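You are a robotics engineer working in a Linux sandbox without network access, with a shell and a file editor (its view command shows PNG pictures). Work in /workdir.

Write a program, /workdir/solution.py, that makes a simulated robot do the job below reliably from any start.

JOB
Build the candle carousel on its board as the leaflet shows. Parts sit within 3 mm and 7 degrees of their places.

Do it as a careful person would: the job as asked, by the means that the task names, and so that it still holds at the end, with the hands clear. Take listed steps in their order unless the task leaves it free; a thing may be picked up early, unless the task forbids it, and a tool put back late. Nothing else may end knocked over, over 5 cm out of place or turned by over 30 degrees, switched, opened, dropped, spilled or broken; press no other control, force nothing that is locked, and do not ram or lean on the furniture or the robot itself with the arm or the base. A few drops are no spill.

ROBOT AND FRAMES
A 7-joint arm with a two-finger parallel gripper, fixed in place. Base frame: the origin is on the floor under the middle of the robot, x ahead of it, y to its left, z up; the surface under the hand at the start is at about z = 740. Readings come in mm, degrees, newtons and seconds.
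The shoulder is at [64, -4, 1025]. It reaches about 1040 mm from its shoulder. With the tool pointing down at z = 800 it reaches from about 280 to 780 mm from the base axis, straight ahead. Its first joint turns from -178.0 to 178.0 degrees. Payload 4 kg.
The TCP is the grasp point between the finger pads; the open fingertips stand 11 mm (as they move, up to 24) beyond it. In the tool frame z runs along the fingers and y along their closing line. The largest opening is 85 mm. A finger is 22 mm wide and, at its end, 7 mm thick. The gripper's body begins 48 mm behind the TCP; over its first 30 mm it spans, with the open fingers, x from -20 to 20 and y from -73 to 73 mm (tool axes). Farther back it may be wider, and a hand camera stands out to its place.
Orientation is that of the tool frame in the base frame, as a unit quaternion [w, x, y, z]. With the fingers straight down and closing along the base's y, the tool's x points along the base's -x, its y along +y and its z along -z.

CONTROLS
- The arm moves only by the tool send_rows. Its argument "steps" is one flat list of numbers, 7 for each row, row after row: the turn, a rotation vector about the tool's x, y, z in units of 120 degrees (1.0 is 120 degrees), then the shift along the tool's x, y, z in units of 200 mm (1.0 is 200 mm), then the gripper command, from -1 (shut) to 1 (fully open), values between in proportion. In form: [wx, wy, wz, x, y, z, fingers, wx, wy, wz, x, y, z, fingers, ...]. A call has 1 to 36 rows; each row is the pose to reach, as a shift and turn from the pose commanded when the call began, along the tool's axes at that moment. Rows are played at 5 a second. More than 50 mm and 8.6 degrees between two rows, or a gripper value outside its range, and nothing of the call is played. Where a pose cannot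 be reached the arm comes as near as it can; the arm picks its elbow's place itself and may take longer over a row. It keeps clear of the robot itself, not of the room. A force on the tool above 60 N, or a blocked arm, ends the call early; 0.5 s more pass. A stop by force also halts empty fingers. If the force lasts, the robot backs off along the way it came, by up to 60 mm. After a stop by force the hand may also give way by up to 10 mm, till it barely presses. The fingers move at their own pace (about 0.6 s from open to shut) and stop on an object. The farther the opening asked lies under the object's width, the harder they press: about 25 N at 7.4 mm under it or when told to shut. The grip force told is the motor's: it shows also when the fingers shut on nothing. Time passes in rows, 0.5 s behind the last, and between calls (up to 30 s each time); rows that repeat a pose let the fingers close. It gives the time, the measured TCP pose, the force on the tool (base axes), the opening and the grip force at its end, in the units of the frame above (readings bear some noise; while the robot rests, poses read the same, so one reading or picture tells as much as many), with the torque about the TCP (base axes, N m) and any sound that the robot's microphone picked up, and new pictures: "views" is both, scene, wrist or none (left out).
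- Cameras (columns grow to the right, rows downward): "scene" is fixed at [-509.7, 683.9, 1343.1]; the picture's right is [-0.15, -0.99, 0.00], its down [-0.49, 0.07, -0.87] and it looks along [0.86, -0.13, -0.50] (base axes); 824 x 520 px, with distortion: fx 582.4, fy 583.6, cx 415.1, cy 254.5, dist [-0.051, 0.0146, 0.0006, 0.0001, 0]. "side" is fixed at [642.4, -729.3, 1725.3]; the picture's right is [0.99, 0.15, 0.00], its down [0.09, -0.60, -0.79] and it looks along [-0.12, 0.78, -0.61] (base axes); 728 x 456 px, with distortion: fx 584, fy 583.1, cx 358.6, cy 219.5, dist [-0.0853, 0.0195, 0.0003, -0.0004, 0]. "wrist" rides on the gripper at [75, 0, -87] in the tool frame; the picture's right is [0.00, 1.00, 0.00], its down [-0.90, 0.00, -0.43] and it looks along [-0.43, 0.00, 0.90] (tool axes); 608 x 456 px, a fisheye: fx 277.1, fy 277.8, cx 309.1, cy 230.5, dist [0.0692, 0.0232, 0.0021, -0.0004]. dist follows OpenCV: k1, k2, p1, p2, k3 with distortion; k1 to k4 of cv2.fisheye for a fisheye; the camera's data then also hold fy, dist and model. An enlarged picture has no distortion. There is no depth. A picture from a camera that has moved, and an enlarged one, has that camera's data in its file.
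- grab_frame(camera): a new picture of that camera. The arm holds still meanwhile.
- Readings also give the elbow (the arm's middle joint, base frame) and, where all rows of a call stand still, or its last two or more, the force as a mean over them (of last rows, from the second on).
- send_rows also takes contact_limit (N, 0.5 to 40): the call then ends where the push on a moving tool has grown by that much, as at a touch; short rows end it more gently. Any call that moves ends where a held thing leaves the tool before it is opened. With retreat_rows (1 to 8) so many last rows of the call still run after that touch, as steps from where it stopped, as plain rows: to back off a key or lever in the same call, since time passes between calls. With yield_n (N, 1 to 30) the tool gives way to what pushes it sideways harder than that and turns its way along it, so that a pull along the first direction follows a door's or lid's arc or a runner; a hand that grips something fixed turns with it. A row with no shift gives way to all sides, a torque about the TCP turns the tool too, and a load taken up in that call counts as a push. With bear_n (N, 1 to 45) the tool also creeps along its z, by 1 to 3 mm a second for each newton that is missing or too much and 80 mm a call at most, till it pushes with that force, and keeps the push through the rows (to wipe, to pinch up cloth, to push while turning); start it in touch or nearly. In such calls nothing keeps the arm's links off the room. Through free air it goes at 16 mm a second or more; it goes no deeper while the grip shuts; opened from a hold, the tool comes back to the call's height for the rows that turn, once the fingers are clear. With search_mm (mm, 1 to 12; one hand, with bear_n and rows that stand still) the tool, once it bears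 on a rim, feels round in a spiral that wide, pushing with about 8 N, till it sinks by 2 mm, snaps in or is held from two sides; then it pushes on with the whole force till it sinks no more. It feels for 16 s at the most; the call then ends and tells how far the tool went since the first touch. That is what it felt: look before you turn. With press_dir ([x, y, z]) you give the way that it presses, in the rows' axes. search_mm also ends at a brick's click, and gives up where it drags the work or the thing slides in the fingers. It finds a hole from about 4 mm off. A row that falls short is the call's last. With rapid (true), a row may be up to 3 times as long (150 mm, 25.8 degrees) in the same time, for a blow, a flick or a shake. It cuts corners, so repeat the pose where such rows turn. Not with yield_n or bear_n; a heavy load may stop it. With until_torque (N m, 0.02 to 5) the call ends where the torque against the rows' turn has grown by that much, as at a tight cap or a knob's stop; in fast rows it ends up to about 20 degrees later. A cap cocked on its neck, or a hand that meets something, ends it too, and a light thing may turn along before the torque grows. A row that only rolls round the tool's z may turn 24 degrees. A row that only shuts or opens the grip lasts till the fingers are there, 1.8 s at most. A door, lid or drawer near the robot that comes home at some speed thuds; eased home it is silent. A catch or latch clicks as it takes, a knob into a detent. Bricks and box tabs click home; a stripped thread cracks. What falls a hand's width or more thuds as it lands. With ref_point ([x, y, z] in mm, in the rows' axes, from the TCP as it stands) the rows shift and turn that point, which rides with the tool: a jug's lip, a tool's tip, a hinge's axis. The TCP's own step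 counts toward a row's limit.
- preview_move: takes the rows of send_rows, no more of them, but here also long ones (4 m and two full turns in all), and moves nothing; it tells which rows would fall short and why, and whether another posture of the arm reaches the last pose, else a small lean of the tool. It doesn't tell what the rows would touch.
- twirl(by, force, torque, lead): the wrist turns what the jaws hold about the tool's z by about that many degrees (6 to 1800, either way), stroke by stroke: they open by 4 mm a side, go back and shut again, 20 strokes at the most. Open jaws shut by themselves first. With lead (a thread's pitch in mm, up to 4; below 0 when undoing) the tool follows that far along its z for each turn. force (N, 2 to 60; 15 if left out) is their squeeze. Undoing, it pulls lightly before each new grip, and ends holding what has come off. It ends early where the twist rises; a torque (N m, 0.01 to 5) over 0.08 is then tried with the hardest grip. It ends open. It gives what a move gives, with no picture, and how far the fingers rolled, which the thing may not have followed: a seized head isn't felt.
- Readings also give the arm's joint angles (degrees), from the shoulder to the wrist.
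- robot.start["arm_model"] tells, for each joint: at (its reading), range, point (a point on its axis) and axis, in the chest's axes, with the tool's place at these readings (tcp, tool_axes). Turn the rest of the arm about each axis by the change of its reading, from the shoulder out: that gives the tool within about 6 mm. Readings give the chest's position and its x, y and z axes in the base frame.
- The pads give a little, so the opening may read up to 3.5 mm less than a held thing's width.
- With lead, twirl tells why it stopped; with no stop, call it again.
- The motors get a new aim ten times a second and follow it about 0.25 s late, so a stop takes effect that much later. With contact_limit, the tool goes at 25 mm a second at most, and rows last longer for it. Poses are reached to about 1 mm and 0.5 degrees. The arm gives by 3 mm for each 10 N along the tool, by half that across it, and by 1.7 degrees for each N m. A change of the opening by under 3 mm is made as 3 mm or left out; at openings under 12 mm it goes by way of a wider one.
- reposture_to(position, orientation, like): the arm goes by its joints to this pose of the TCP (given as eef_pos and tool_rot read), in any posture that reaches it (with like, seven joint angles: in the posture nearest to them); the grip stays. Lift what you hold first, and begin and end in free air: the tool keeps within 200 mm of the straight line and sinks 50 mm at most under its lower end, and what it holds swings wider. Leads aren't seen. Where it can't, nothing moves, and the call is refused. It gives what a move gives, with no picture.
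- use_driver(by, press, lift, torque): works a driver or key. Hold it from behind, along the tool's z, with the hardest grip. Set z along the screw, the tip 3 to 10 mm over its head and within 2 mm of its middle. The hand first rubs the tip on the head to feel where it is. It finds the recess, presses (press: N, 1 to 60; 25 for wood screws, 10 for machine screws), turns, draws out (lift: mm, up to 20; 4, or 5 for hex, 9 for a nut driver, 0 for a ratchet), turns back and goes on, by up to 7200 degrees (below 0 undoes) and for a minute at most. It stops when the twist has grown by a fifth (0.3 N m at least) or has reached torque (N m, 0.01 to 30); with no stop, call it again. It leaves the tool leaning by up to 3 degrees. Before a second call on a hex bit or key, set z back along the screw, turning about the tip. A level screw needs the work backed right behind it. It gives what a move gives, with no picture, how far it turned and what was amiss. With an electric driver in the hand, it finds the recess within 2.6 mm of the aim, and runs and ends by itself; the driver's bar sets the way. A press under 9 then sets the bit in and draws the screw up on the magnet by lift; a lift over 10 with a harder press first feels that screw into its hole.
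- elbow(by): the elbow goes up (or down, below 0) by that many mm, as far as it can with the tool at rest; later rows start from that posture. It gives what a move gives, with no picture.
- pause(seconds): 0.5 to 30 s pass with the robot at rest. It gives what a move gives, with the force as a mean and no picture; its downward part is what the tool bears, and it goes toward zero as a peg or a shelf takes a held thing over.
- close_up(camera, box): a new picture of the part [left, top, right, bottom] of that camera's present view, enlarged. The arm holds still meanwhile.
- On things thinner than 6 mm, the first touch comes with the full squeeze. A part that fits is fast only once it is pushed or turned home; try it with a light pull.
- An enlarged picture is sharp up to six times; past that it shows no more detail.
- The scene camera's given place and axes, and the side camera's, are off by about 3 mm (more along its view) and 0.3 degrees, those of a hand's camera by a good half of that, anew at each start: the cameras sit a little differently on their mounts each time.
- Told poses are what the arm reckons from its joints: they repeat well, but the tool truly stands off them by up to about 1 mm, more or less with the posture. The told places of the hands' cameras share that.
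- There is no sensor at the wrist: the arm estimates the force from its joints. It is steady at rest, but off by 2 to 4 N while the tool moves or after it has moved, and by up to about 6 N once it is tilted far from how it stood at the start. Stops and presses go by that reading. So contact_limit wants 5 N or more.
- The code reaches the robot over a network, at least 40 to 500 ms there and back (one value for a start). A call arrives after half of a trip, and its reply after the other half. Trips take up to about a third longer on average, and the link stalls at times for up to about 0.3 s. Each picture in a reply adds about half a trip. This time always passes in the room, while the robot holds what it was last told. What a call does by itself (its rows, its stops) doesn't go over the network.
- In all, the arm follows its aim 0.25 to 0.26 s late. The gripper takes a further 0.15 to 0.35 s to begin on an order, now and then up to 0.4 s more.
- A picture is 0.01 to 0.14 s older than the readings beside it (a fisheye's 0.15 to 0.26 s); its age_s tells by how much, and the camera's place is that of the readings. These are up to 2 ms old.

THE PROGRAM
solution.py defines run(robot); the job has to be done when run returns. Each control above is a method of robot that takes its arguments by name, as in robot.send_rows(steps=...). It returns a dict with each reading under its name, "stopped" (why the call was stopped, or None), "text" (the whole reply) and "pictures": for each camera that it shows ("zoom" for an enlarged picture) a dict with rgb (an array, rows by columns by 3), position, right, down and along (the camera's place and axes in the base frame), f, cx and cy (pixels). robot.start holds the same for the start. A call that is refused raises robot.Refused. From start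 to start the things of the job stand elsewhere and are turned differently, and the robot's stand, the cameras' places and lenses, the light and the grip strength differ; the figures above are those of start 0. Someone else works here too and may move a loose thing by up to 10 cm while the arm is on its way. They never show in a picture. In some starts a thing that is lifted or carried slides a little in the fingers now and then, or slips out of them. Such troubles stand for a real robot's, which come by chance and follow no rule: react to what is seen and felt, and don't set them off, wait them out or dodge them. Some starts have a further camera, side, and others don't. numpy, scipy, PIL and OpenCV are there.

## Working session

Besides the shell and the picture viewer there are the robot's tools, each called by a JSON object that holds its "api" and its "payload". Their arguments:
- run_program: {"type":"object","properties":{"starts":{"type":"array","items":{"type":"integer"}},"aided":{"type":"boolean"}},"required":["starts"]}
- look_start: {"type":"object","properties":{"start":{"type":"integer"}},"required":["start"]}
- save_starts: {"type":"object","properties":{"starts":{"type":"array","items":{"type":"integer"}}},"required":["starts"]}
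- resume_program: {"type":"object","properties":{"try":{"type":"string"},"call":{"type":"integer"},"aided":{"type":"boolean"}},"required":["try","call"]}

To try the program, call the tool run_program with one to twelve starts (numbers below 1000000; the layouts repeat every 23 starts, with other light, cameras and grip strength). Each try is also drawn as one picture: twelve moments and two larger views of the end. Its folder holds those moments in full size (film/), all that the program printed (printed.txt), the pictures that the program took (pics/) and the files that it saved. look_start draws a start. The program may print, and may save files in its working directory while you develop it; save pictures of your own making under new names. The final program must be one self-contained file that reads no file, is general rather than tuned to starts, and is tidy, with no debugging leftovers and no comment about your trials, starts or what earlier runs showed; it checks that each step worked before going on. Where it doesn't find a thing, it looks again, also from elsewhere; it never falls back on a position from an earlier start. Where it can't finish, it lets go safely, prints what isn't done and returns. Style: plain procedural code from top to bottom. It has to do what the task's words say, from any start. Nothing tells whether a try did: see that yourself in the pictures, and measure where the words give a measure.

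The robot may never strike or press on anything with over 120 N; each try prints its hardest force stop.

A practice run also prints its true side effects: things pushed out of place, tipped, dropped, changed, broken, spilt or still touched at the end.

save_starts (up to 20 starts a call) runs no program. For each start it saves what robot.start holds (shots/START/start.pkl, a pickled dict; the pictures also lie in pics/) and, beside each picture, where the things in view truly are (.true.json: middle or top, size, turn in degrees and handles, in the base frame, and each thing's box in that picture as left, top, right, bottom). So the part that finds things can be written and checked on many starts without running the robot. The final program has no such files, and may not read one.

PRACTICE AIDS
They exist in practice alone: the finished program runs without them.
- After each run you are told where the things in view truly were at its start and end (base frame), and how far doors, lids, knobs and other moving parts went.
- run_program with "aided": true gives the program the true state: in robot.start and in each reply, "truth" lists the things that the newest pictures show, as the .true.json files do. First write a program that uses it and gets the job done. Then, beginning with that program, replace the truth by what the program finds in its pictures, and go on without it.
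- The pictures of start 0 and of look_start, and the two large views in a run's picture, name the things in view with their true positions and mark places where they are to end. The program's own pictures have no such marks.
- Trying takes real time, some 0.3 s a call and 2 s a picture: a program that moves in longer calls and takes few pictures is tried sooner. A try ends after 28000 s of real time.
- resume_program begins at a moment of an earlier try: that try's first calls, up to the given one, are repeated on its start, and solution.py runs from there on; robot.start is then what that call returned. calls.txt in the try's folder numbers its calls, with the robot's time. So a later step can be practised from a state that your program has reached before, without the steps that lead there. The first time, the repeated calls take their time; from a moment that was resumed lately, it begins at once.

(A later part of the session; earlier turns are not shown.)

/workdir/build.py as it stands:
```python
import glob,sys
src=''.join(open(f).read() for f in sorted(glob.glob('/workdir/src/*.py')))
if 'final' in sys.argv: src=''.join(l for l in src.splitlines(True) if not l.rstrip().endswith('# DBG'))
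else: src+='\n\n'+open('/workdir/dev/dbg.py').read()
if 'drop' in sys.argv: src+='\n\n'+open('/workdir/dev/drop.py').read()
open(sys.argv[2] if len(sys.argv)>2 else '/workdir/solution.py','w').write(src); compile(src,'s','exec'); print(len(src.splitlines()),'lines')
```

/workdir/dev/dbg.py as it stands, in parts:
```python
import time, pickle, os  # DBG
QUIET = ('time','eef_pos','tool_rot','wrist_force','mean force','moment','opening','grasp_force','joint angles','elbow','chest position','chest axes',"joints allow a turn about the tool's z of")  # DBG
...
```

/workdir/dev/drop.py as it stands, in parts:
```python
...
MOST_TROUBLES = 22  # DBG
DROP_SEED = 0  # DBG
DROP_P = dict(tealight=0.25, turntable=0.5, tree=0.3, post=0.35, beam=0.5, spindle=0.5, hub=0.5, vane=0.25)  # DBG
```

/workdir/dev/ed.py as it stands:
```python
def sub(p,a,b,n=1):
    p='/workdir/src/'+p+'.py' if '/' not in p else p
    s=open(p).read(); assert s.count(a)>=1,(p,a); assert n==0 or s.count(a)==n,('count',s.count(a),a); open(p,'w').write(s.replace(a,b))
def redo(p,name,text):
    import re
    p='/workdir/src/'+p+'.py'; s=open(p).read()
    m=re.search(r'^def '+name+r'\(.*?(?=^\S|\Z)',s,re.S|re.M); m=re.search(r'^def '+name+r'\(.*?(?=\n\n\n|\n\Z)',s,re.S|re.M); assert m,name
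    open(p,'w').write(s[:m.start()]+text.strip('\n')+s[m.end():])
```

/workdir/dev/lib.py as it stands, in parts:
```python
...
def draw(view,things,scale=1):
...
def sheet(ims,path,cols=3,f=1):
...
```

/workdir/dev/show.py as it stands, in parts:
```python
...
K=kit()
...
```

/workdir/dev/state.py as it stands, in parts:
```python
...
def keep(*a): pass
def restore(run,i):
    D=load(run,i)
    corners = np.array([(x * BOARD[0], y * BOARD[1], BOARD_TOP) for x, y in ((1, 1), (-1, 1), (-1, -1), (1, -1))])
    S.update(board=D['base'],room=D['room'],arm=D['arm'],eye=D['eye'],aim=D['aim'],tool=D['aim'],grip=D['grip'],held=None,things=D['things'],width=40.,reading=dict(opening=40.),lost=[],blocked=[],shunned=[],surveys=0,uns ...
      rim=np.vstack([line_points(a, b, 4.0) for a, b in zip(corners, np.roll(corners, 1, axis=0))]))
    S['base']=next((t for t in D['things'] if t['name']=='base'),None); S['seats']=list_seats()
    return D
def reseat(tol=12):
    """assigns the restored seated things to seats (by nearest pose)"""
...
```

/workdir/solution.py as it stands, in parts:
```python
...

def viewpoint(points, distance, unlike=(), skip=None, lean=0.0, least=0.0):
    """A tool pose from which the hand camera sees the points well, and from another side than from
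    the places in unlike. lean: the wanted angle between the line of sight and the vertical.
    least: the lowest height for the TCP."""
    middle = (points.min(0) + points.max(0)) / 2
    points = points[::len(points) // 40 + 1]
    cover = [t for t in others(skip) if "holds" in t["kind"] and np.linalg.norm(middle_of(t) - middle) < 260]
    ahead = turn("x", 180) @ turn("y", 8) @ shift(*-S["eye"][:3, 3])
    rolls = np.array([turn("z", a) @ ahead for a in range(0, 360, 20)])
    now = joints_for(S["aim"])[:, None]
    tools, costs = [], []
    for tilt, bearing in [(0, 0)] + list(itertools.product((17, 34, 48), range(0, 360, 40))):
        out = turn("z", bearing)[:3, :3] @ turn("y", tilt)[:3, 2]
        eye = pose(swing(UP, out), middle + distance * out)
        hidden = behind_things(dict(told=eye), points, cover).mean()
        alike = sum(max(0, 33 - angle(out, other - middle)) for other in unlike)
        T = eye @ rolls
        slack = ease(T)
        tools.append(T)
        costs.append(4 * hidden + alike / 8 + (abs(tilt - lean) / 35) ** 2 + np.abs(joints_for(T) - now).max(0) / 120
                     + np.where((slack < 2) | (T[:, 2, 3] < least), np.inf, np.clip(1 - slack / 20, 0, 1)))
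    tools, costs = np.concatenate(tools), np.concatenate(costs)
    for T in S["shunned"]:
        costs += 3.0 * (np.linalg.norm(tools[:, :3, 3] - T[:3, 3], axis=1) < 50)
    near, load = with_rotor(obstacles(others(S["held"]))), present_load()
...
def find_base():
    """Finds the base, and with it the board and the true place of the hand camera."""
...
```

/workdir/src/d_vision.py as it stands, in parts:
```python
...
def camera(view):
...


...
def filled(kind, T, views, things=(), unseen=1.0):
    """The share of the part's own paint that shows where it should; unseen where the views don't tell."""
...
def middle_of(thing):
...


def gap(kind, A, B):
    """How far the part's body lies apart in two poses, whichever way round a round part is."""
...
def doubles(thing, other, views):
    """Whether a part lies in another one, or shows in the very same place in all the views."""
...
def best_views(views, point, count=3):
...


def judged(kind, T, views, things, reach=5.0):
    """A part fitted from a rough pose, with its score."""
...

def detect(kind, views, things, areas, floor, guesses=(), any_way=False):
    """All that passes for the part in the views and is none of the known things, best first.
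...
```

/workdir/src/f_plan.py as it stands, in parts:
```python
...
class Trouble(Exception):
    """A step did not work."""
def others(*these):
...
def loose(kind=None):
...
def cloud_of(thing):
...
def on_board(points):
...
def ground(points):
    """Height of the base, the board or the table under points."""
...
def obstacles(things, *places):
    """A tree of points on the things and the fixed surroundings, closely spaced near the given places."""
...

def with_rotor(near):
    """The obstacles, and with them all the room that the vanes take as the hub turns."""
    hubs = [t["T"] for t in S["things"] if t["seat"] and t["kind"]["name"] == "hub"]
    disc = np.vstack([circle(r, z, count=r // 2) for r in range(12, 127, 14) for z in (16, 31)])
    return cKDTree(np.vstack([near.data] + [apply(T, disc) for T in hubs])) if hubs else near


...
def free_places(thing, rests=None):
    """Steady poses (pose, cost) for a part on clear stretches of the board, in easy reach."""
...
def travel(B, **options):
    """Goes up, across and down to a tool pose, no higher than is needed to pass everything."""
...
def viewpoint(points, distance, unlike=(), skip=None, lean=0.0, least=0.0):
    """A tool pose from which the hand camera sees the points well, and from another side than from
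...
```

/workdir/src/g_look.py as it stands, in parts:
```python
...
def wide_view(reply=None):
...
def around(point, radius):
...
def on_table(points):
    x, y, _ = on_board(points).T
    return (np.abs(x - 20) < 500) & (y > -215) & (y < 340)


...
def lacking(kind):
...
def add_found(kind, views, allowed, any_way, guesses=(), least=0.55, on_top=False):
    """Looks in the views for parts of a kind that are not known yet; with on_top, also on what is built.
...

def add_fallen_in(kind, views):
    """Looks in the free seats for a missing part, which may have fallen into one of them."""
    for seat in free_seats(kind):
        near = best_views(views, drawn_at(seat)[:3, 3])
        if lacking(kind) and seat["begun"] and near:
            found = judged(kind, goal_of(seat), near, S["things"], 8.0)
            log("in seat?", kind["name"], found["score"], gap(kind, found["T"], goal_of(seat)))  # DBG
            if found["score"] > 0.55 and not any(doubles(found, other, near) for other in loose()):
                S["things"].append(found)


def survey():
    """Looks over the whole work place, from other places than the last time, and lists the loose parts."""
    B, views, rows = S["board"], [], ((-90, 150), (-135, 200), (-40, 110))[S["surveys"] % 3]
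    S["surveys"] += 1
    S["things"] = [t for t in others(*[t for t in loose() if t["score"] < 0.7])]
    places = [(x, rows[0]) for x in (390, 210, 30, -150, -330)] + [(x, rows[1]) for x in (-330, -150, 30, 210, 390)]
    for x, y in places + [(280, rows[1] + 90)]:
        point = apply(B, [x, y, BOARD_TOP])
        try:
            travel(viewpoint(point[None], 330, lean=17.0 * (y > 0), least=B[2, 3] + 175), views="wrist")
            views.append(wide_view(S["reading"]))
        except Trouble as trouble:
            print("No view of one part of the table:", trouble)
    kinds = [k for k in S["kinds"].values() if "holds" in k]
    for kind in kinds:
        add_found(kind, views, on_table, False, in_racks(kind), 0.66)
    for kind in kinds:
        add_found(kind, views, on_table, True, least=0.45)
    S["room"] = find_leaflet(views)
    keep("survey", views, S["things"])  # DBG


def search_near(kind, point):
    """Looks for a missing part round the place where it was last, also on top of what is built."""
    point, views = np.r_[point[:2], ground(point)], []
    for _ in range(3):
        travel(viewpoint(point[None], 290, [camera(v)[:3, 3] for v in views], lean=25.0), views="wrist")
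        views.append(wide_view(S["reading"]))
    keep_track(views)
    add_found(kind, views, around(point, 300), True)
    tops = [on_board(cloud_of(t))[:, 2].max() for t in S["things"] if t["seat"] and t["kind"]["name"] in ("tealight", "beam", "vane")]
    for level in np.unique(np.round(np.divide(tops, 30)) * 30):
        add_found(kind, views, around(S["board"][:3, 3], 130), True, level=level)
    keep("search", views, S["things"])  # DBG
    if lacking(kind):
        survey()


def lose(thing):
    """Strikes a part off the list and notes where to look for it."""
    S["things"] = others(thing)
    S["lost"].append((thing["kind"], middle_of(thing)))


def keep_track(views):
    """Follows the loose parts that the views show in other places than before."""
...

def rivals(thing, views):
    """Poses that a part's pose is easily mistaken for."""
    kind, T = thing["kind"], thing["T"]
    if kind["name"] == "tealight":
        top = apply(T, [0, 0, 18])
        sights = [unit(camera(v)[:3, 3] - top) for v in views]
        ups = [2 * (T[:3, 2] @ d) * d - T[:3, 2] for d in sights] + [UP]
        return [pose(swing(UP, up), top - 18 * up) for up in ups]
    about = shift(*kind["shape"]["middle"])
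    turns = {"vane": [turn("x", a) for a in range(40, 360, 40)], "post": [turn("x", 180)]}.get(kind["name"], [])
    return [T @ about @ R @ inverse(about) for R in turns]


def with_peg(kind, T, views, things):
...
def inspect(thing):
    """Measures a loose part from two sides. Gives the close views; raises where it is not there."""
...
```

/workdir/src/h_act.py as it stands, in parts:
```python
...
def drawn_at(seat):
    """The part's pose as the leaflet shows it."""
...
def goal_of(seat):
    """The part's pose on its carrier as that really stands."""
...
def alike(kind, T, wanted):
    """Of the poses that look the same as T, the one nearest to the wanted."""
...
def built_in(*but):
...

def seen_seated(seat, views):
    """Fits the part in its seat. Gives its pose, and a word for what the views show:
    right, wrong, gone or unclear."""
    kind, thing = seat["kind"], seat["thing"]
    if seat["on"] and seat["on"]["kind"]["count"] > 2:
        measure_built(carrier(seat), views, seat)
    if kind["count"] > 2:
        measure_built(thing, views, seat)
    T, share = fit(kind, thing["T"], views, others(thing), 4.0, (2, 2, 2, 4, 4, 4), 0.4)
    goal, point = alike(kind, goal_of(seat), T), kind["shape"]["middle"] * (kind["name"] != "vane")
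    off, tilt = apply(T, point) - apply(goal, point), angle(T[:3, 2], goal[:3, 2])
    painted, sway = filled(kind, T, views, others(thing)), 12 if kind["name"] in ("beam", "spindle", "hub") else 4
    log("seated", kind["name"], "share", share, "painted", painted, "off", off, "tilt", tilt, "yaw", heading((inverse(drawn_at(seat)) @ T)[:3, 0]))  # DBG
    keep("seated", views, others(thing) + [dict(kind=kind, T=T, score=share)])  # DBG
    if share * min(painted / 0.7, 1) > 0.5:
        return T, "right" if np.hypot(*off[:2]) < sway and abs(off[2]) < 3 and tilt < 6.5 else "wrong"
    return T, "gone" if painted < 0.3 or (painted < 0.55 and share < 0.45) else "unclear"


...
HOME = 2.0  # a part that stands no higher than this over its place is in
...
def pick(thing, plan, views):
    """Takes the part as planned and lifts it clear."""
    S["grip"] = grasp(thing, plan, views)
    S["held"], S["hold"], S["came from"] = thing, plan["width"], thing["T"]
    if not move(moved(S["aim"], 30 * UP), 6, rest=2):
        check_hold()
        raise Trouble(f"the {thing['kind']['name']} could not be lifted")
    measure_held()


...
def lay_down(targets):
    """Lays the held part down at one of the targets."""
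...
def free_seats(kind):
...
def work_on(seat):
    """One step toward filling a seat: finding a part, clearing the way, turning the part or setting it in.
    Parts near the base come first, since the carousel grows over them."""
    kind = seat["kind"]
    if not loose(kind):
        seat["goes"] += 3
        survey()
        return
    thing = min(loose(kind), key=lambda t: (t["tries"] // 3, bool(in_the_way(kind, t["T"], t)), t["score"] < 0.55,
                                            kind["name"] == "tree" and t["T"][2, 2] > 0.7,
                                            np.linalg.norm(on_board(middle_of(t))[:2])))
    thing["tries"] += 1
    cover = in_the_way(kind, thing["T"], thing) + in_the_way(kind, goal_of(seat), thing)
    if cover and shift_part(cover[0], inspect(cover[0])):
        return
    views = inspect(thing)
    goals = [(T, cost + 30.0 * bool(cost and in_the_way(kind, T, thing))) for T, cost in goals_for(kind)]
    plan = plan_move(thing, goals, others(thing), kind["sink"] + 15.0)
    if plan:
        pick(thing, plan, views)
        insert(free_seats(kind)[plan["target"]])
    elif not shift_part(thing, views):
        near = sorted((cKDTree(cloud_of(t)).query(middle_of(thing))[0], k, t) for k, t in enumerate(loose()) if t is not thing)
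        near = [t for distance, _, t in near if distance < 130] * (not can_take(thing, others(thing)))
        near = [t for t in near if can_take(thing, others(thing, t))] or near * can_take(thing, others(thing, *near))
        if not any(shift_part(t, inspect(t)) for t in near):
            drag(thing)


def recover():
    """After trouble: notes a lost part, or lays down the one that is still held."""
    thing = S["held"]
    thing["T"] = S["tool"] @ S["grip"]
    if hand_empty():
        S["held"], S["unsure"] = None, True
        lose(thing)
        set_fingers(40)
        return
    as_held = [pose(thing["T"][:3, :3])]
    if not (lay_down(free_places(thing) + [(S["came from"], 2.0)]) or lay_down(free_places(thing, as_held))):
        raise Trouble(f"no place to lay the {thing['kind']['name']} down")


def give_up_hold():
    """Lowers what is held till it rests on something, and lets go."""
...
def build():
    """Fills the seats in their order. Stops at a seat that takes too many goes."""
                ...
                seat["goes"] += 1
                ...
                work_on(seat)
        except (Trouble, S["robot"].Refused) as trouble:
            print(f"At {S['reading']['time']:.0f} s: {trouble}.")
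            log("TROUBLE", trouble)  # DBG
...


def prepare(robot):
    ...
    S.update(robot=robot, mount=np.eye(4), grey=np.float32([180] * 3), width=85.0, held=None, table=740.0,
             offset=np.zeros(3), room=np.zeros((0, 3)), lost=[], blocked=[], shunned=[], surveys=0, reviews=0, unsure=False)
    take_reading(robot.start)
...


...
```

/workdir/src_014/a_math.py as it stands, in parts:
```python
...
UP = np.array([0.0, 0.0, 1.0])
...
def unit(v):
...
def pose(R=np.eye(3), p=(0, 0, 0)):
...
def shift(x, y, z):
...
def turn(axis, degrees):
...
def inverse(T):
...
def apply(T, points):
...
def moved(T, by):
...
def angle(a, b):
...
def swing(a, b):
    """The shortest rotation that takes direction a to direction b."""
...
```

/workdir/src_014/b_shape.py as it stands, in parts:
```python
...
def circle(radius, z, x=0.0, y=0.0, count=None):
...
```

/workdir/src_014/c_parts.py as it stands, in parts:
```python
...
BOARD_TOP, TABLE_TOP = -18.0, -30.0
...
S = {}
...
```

```bash
cd /workdir && cat > /tmp/e2.py <<'EOF'
exec(open('/workdir/dev/ed.py').read())
redo('g_look','add_fallen_in','''def add_fallen_in(views):
    """Looks for the lost parts in the seats that they may have fallen into."""
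    for ghost in ghosts():
        kind, near = ghost["kind"], best_views(views, middle_of(ghost))
        if lacking(kind) and near:
            found = judged(kind, ghost["T"], near, S["things"], 8.0)
            log("in seat?", kind["name"], found["score"], gap(kind, found["T"], ghost["T"]))  # DBG
            if found["score"] > 0.55 and not any(doubles(found, other, near) for other in loose()):
                S["things"].append(found)
''')
sub('g_look','''    kinds = [k for k in S["kinds"].values() if "holds" in k]
''','''    kinds = [k for k in S["kinds"].values() if "holds" in k]
    add_fallen_in(views)
''')
sub('g_look','add_found(kind, views, on_table, True, least=0.45)','add_found(kind, views, on_table, True, least=0.45, on_top=True)')
redo('g_look','search_near','''def search_near(kind, point):
    """Looks for a missing part round the place where it was last, also in its seat and on what is built."""
    points, views = np.array([[*point[:2], ground(point)]]), []
    built = [cloud_of(t) for t in built_in() + ghosts()]
    points = np.vstack([points] + [cloud for cloud in built if around(point, 60)(cloud).any()])
    for _ in range(3):
        travel(viewpoint(points, 290, [camera(v)[:3, 3] for v in views], lean=25.0), views="wrist")
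        views.append(wide_view(S["reading"]))
    add_fallen_in(views)
    keep_track(views)
    add_found(kind, views, around(point, 300), True, on_top=True)
    keep("search", views, S["things"])  # DBG
    if lacking(kind):
        survey()
''')
redo('g_look','rivals','''def rivals(thing, views):
    """Poses that a part's pose is easily mistaken for."""
    kind, T = thing["kind"], thing["T"]
    about = shift(*kind["weight"])
    rolls = {"vane": range(40, 360, 40), "beam": [90], "tree": [], "spindle": []}.get(kind["name"], [180])
    found = [T @ about @ turn("x", a) @ inverse(about) for a in rolls]
    if kind["name"] == "tealight":
        top = apply(T, [0, 0, 18])
        sights = [unit(camera(v)[:3, 3] - top) for v in views]
        ups = [2 * (T[:3, 2] @ d) * d - T[:3, 2] for d in sights] + [UP]
        found += [pose(swing(UP, up), top - 18 * up) for up in ups]
    return found
''')
sub('g_look','''    lose(thing)
    keep_track(wide)
''','''    lose(thing)
    S["struck"].append(thing)
    keep_track(wide)
''')
redo('f_plan','with_rotor','''def ghosts():
    """Where a part that was lost from the fingers would stand if it had fallen into a seat."""
    return [dict(kind=seat["kind"], T=goal_of(seat)) for seat in S["seats"]
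            if not seat["thing"] and seat["kind"].get("lifted") and lacking(seat["kind"])]


def with_unseen(near):
    """The obstacles, with all the room that the vanes take as the hub turns and that a lost part may take."""
    hubs = [t["T"] for t in S["things"] if t["seat"] and t["kind"]["name"] == "hub"]
    disc = np.vstack([circle(r, z, count=r // 2) for r in range(12, 127, 14) for z in (16, 31)])
    more = [apply(T, disc) for T in hubs] + [cloud_of(t)[::3] for t in ghosts()]
    return cKDTree(np.vstack([near.data] + more)) if more else near
''')
sub('f_plan','with_rotor(','with_unseen(',0)
sub('h_act','''    S["held"], S["hold"], S["came from"] = thing, plan["width"], thing["T"]
''','''    S["held"], S["hold"], S["came from"], thing["kind"]["lifted"] = thing, plan["width"], thing["T"], True
''')
sub('h_act','lost=[], blocked=[]','lost=[], struck=[], blocked=[]')
# seat test shared by the check and by parts that fell in
sub('h_act','''def seen_seated(seat, views):''','''def stands_in(seat, T, depth=3.0):
    """Whether a part at this pose is in the seat, no higher over its place than depth. What the posts carry may lean."""
    kind = seat["kind"]
    goal, point = alike(kind, goal_of(seat), T), kind["shape"]["middle"] * (kind["name"] != "vane")
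    off, sway = apply(T, point) - apply(goal, point), 12 if kind["name"] in ("beam", "spindle", "hub") else 4
    log("   stands", off, "tilt", angle(T[:3, 2], goal[:3, 2]))  # DBG
    return np.hypot(*off[:2]) < sway and -3 < off[2] < depth and angle(T[:3, 2], goal[:3, 2]) < 6.5


def seen_seated(seat, views):''')
sub('h_act','''    goal, point = alike(kind, goal_of(seat), T), kind["shape"]["middle"] * (kind["name"] != "vane")
    off, tilt = apply(T, point) - apply(goal, point), angle(T[:3, 2], goal[:3, 2])
    painted, sway = filled(kind, T, views, others(thing)), 12 if kind["name"] in ("beam", "spindle", "hub") else 4
    log("seated", kind["name"], "share", share, "painted", painted, "off", off, "tilt", tilt, "yaw",''','''    painted = filled(kind, T, views, others(thing))
    log("seated", kind["name"], "share", share, "painted", painted, "yaw",''')
sub('h_act','''"right" if np.hypot(*off[:2]) < sway and abs(off[2]) < 3 and tilt < 6.5 else "wrong"''','''"right" if stands_in(seat, T) else "wrong"''')
sub('h_act','''    views = inspect(thing)
    goals =''','''    views = inspect(thing)
    for home in free_seats(kind):
        if stands_in(home, thing["T"], HOME):
            home["thing"], S["unsure"] = thing, True
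            thing.update(seat=home, T=alike(kind, thing["T"], drawn_at(home)))
            log("FELL IN", kind["name"])  # DBG
            return
    goals =''')
sub('h_act','''    as_held = [pose(thing["T"][:3, :3])]
    if not (lay_down(free_places(thing) + [(S["came from"], 2.0)]) or lay_down(free_places(thing, as_held))):
        raise Trouble(f"no place to lay the {thing['kind']['name']} down")''','''    places = free_places(thing) + [(S["came from"], 2.0)]
    places += [(T, cost + 8.0) for T, cost in free_places(thing, [pose(thing["T"][:3, :3])])]
    if not any(lay_down([(moved(T, height * UP), cost) for T, cost in places]) for height in (0, 5, 12)):
        raise Trouble(f"no place to lay the {thing['kind']['name']} down")''')
EOF
python /tmp/e2.py; sed -i 's/lost=\[\],blocked/lost=[],struck=[],blocked/' dev/state.py; sed -i 's/with_rotor/with_unseen/' dev/*.py
cat > dev/t_search.py <<'EOF'
# t_search.py run idx kind : offline search for a lost part
exec(open('/workdir/dev/state.py').read())
import time
def log(*a):
    if a[0].strip() in ('found','in seat?') or VERB: print(*[round(float(x),2) if isinstance(x,(float,np.floating)) else x for x in a])
VERB='v' in sys.argv
ims=[]
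for arg in [a for a in sys.argv[1:] if ':' in a]:
    run,i,name=arg.split(':'); D=restore(run,i); kind=K[name]; views=D['views']
    for t in S['things']: t['seat']=None
    seated=[t for t in S['things'] if t['seated']]
    S['things']=[t for t in S['things'] if t['kind'] is not kind or t['seated']]
    allt=S['things']; S['things']=seated; reseat(); S['things']=allt
    for k in K.values(): k.pop('lifted',None)
    kind['lifted']=True; kind['number']=sum(t['kind'] is kind for t in allt)+1
    t0=time.time(); print(arg); add_fallen_in(views); add_found(kind,views,around(S['board'][:3,3],300),True,on_top=True); print('  time',round(time.time()-t0,1))
    ims+=[draw(v,[t for t in S['things'] if t['kind'] is kind]) for v in views[:3]]
sheet(ims,'/workdir/v/s.png',3,0.7)
EOF
for s in 27 39; do dev/lg 014_start$s | grep "beam has slipped"; done;  dev/lg 014_start34 | grep "hub has slipped"; python dev/t_search.py 014_start23:126:beam 014_start42:6:tealight 014_start31:27:tealight 014_start37:44:turntable
```

```text
TROUBLE the beam has slipped out of the fingers #92
TROUBLE the beam has slipped out of the fingers #112
TROUBLE the beam has slipped out of the fingers #153 #154
TROUBLE the hub has slipped out of the fingers #152
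TROUBLE the hub has slipped out of the fingers #176 #177
014_start23:126:beam
in seat? beam 0.08 8.35
found beam True [(array([ 64.,  46., 176.]), np.float64(0.82)), (array([ 182., -209.,  -22.]), np.float64(0.75)), (array([ -9., -19.,  51.]), np.float64(0.67))]
  time 10.3
014_start42:6:tealight
in seat? tealight 0.89 1.87
  time 0.1
014_start31:27:tealight
in seat? tealight 0.88 2.5
  time 0.1
014_start37:44:turntable
in seat? turntable 0.11 4.63
found turntable True [(array([46., -2., 25.]), np.float64(0.76))]
  time 2.4
```

```bash
cd /workdir && python dev/t_search.py 014_start27:112:beam 014_start39:153:beam 014_start34:176:hub 014_start23:126:beam
```

```text
014_start27:112:beam
in seat? beam 0.77 1.42
  time 0.1
014_start39:153:beam
in seat? beam 0.81 0.72
  time 0.1
014_start34:176:hub
in seat? hub 0.96 2.35
  time 0.5
014_start23:126:beam
in seat? beam 0.08 8.35
found beam True [(array([ 64.,  46., 176.]), np.float64(0.82)), (array([ 182., -209.,  -22.]), np.float64(0.75)), (array([ -9., -19.,  51.]), np.float64(0.67))]
  time 10.3
```

View /workdir/v/s.png

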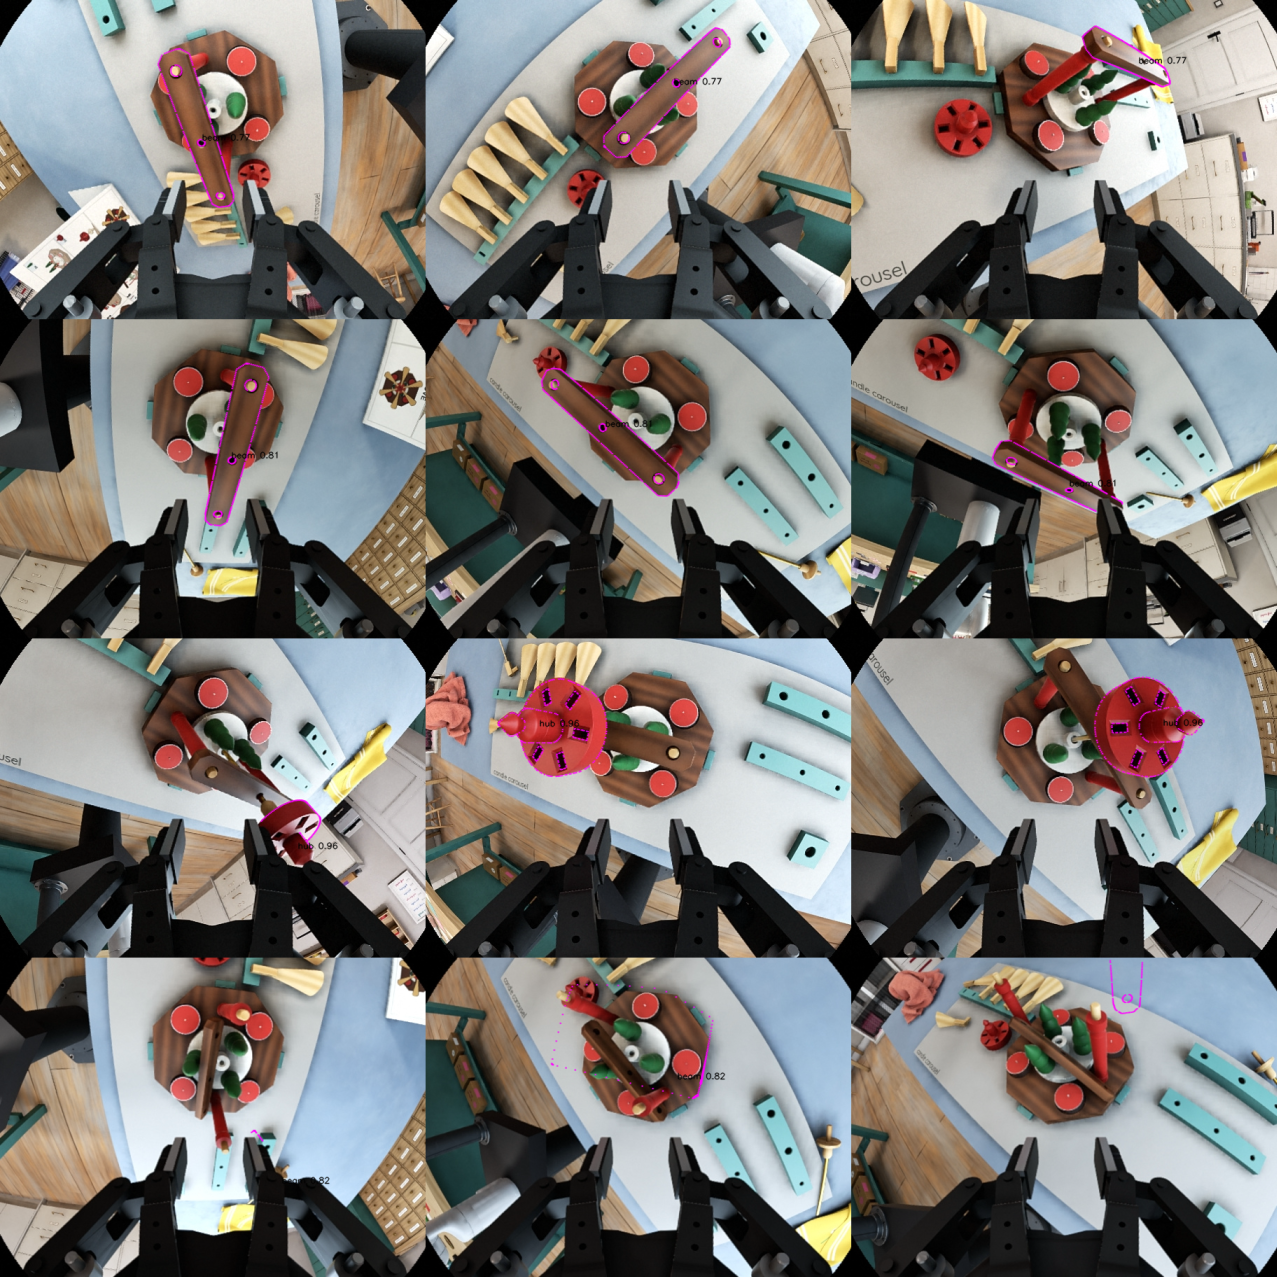

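```bash
cd /workdir && cat > /tmp/e3.py <<'EOF'
exec(open('/workdir/dev/ed.py').read())
redo('g_look','add_found','''def doubt(thing, views):
    """What speaks against a sighting: it hangs in the air, shows in one view alone or has failed a close look."""
    kind, points = thing["kind"], cloud_of(thing)
    afloat = min((points[:, 2] - ground(points)).min(), obstacles(S["things"]).query(points)[0].min()) > 15
    alone = len(best_views(views, middle_of(thing))) < 2
    return 0.25 * afloat + 0.12 * alone + 0.08 * sum(t["kind"] is kind and gap(kind, t["T"], thing["T"]) < 15 for t in S["struck"])


def add_found(kind, views, allowed, any_way, guesses=(), least=0.55, on_top=False):
    """Looks in the views for parts of a kind that are not known yet; with on_top, also on what is built."""
    if lacking(kind):
        B = S["board"]
        top = max([0] + [on_board(cloud_of(t))[:, 2].max() for t in S["things"] if t["seat"] and on_top])
        areas = [(allowed, B[2, 3] + BOARD_TOP)] + [(around(B[:3, 3], 130), B[2, 3] + z) for z in np.arange(10, top, 40)]
        found = detect(kind, views, S["things"], areas, ground, guesses, any_way)
        found = sorted((dict(t, score=t["score"] - doubt(t, views)) for t in found), key=lambda t: -t["score"])
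        found = [t for t in found if t["score"] > least]
        log("found", kind["name"], any_way, [(on_board(middle_of(t)).round(), round(t["score"], 2)) for t in found])  # DBG
        S["things"] += found[:lacking(kind)]
''')
EOF
python /tmp/e3.py; cat dev/t_survey.py; python dev/t_search.py 014_start23:126:beam 014_start40:277:hub 014_start40:202:hub 014_start26:22:tealight
```

```text
exec(open('/workdir/dev/state.py').read())
import time
for run in sys.argv[1:]:
    f=sorted(glob.glob(f'runs/{run}/keep/*_survey.pkl'))[0]
    D=restore(run,int(f.split('/')[-1][:3])); old=D['things'][2:]; S['things']=D['things'][:2]; views=D['views']; t0=time.time()
    kinds = [k for k in S["kinds"].values() if "holds" in k]
    for kind in kinds: add_found(kind, views, on_table, False, in_racks(kind), 0.66)
    n=len(S['things'])
    for kind in kinds: add_found(kind, views, on_table, True, least=0.45)
    new=S['things'][2:]
    odd=[(t['kind']['name'],on_board(middle_of(t)).round(),round(t['score'],2)) for t in new if not any(o['kind'] is t['kind'] and np.linalg.norm(middle_of(o)-middle_of(t))<8 for o in old)]
    print(run,'old',len(old),'min',round(min(t['score'] for t in old),2),'new',n-2,len(new),'min',round(min(t['score'] for t in new),2),'mean d',round(np.mean([t['score'] for t in new])-np.mean([t['score'] for t in old]),3),odd,round(time.time()-t0),flush=True)
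014_start23:126:beam
in seat? beam 0.08 8.35
found beam True [(array([ 182., -209.,  -22.]), np.float64(0.75)), (array([ -9., -19.,  51.]), np.float64(0.67))]
  time 10.2
014_start40:277:hub
in seat? hub 0.13 9.88
found hub True []
  time 6.1
014_start40:202:hub
in seat? hub 0.03 5.75
found hub True []
  time 1.9
014_start26:22:tealight
in seat? tealight 0.0 11.17
in seat? tealight 0.01 10.3
in seat? tealight 0.01 8.41
found tealight True [(array([-187.,  -48.,   17.]), np.float64(0.61))]
  time 1.5
```

```bash
cd /workdir && cat > /tmp/e4.py <<'EOF'
exec(open('/workdir/dev/ed.py').read())
sub('g_look','''    alone = len(best_views(views, middle_of(thing))) < 2
    return 0.25 * afloat +''','''    afloat |= not on_table(middle_of(thing))
    alone = len(best_views(views, middle_of(thing))) < 2
    return 0.25 * afloat +''')
sub('g_look','(y > -215)','(y > -205)')
EOF
python /tmp/e4.py; (python dev/t_survey.py 013_start{1,6,9,10,12,13} > /tmp/a.txt &  python dev/t_survey.py 013_start{14,15,16,17,18,19} > /tmp/b.txt; wait); cat /tmp/a.txt /tmp/b.txt | cut -c1-200
```

```text
013_start1 old 19 min 0.85 new 19 19 min 0.84 mean d 0.001 [] 55
013_start6 old 19 min 0.87 new 19 19 min 0.88 mean d -0.004 [] 50
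013_start9 old 19 min 0.86 new 19 19 min 0.76 mean d -0.006 [] 48
013_start10 old 19 min 0.9 new 19 19 min 0.9 mean d 0.001 [('vane', array([-331., -146.,  -16.]), np.float64(0.98))] 39
013_start12 old 19 min 0.88 new 19 19 min 0.87 mean d -0.001 [] 42
013_start13 old 19 min 0.91 new 19 19 min 0.9 mean d -0.003 [] 49
013_start14 old 19 min 0.91 new 19 19 min 0.91 mean d 0.001 [] 35
013_start15 old 19 min 0.9 new 19 19 min 0.9 mean d 0.0 [] 49
013_start16 old 19 min 0.9 new 19 19 min 0.9 mean d -0.001 [] 30
013_start17 old 19 min 0.91 new 19 19 min 0.91 mean d 0.001 [] 43
013_start18 old 19 min 0.84 new 19 19 min 0.85 mean d -0.002 [] 44
013_start19 old 19 min 0.85 new 19 19 min 0.85 mean d -0.0 [] 51
```

```bash
cd /workdir && cat > /tmp/e5.py <<'EOF'
exec(open('/workdir/dev/ed.py').read())
sub('f_plan','''def viewpoint(points, distance, unlike=(), skip=None, lean=0.0, least=0.0):
    """A tool pose from which the hand camera sees the points well, and from another side than from
    the places in unlike. lean: the wanted angle between the line of sight and the vertical.
    least: the lowest height for the TCP."""''','''def viewpoint(points, distance, unlike=(), skip=None, lean=0.0, least=0.0):
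    """A tool pose from which the hand camera sees the points well, and from another side than from
    the places in unlike. skip: the part that is looked at; of a tealight the wax has to show.
    lean: the wanted angle between the line of sight and the vertical. least: the lowest height for the TCP."""
    face = skip["T"][:3, 2] if skip and skip["kind"]["name"] == "tealight" else UP''')
sub('f_plan','''        alike = sum(max(0, 33 - angle(out, other - middle)) for other in unlike)
''','''        hidden += max(0, 0.5 - out @ face)
        alike = sum(max(0, 33 - angle(out, other - middle)) for other in unlike)
''')
sub('h_act','''        except (Trouble, S["robot"].Refused) as trouble:
            print(f"At''','''        except (Trouble, S["robot"].Refused, ValueError) as trouble:
            if isinstance(trouble, ValueError): log(traceback.format_exc())  # DBG
            print(f"At''')
redo('h_act','run','''def withdraw():
    """Leaves the hand empty and well above the work."""
    if S["held"]:
        give_up_hold()
    travel(viewpoint(S["board"][None, :3, 3], 450, least=S["board"][2, 3] + 300))


def run(robot):
    prepare(robot)
    try:
        find_base()
        survey()
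        if any(lacking(seat["kind"]) for seat in S["seats"]):
            survey()
        build()
        withdraw()
    except (Trouble, robot.Refused) as trouble:
        print(f"Stopped: {trouble}.")
    missing = [seat["kind"]["name"] for seat in S["seats"] if not seat["thing"]]
    print("Not done: " + ", ".join(missing) if missing else "The carousel is built.")
''')
sub('/workdir/dev/dbg.py','import time, pickle, os','import time, pickle, os, traceback')
sub('/workdir/dev/drop.py','DROP_SEED = 0','DROP_SEED = 1')
sub('/workdir/dev/drop.py','DROP_P = dict(tealight=0.25, turntable=0.5, tree=0.3, post=0.35, beam=0.5, spindle=0.5, hub=0.5, vane=0.25)','DROP_P = dict(tealight=0.2, turntable=0.4, tree=0.12, post=0.25, beam=0.4, spindle=0.35, hub=0.4, vane=0.25)')
EOF
python /tmp/e5.py; tail -c 200 src/h_act.py; python build.py drop; python -m pyflakes solution.py 2>/dev/null | head
rm -rf src_015; cp -r src src_015; du -sh runs; df -h /workdir | tail -1
```

```text
   print(f"Stopped: {trouble}.")
    missing = [seat["kind"]["name"] for seat in S["seats"] if not seat["thing"]]
    print("Not done: " + ", ".join(missing) if missing else "The carousel is built.")
2243 lines
7.6G	runs
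/dev/vda        252G  9.2G   72G  12% /
```

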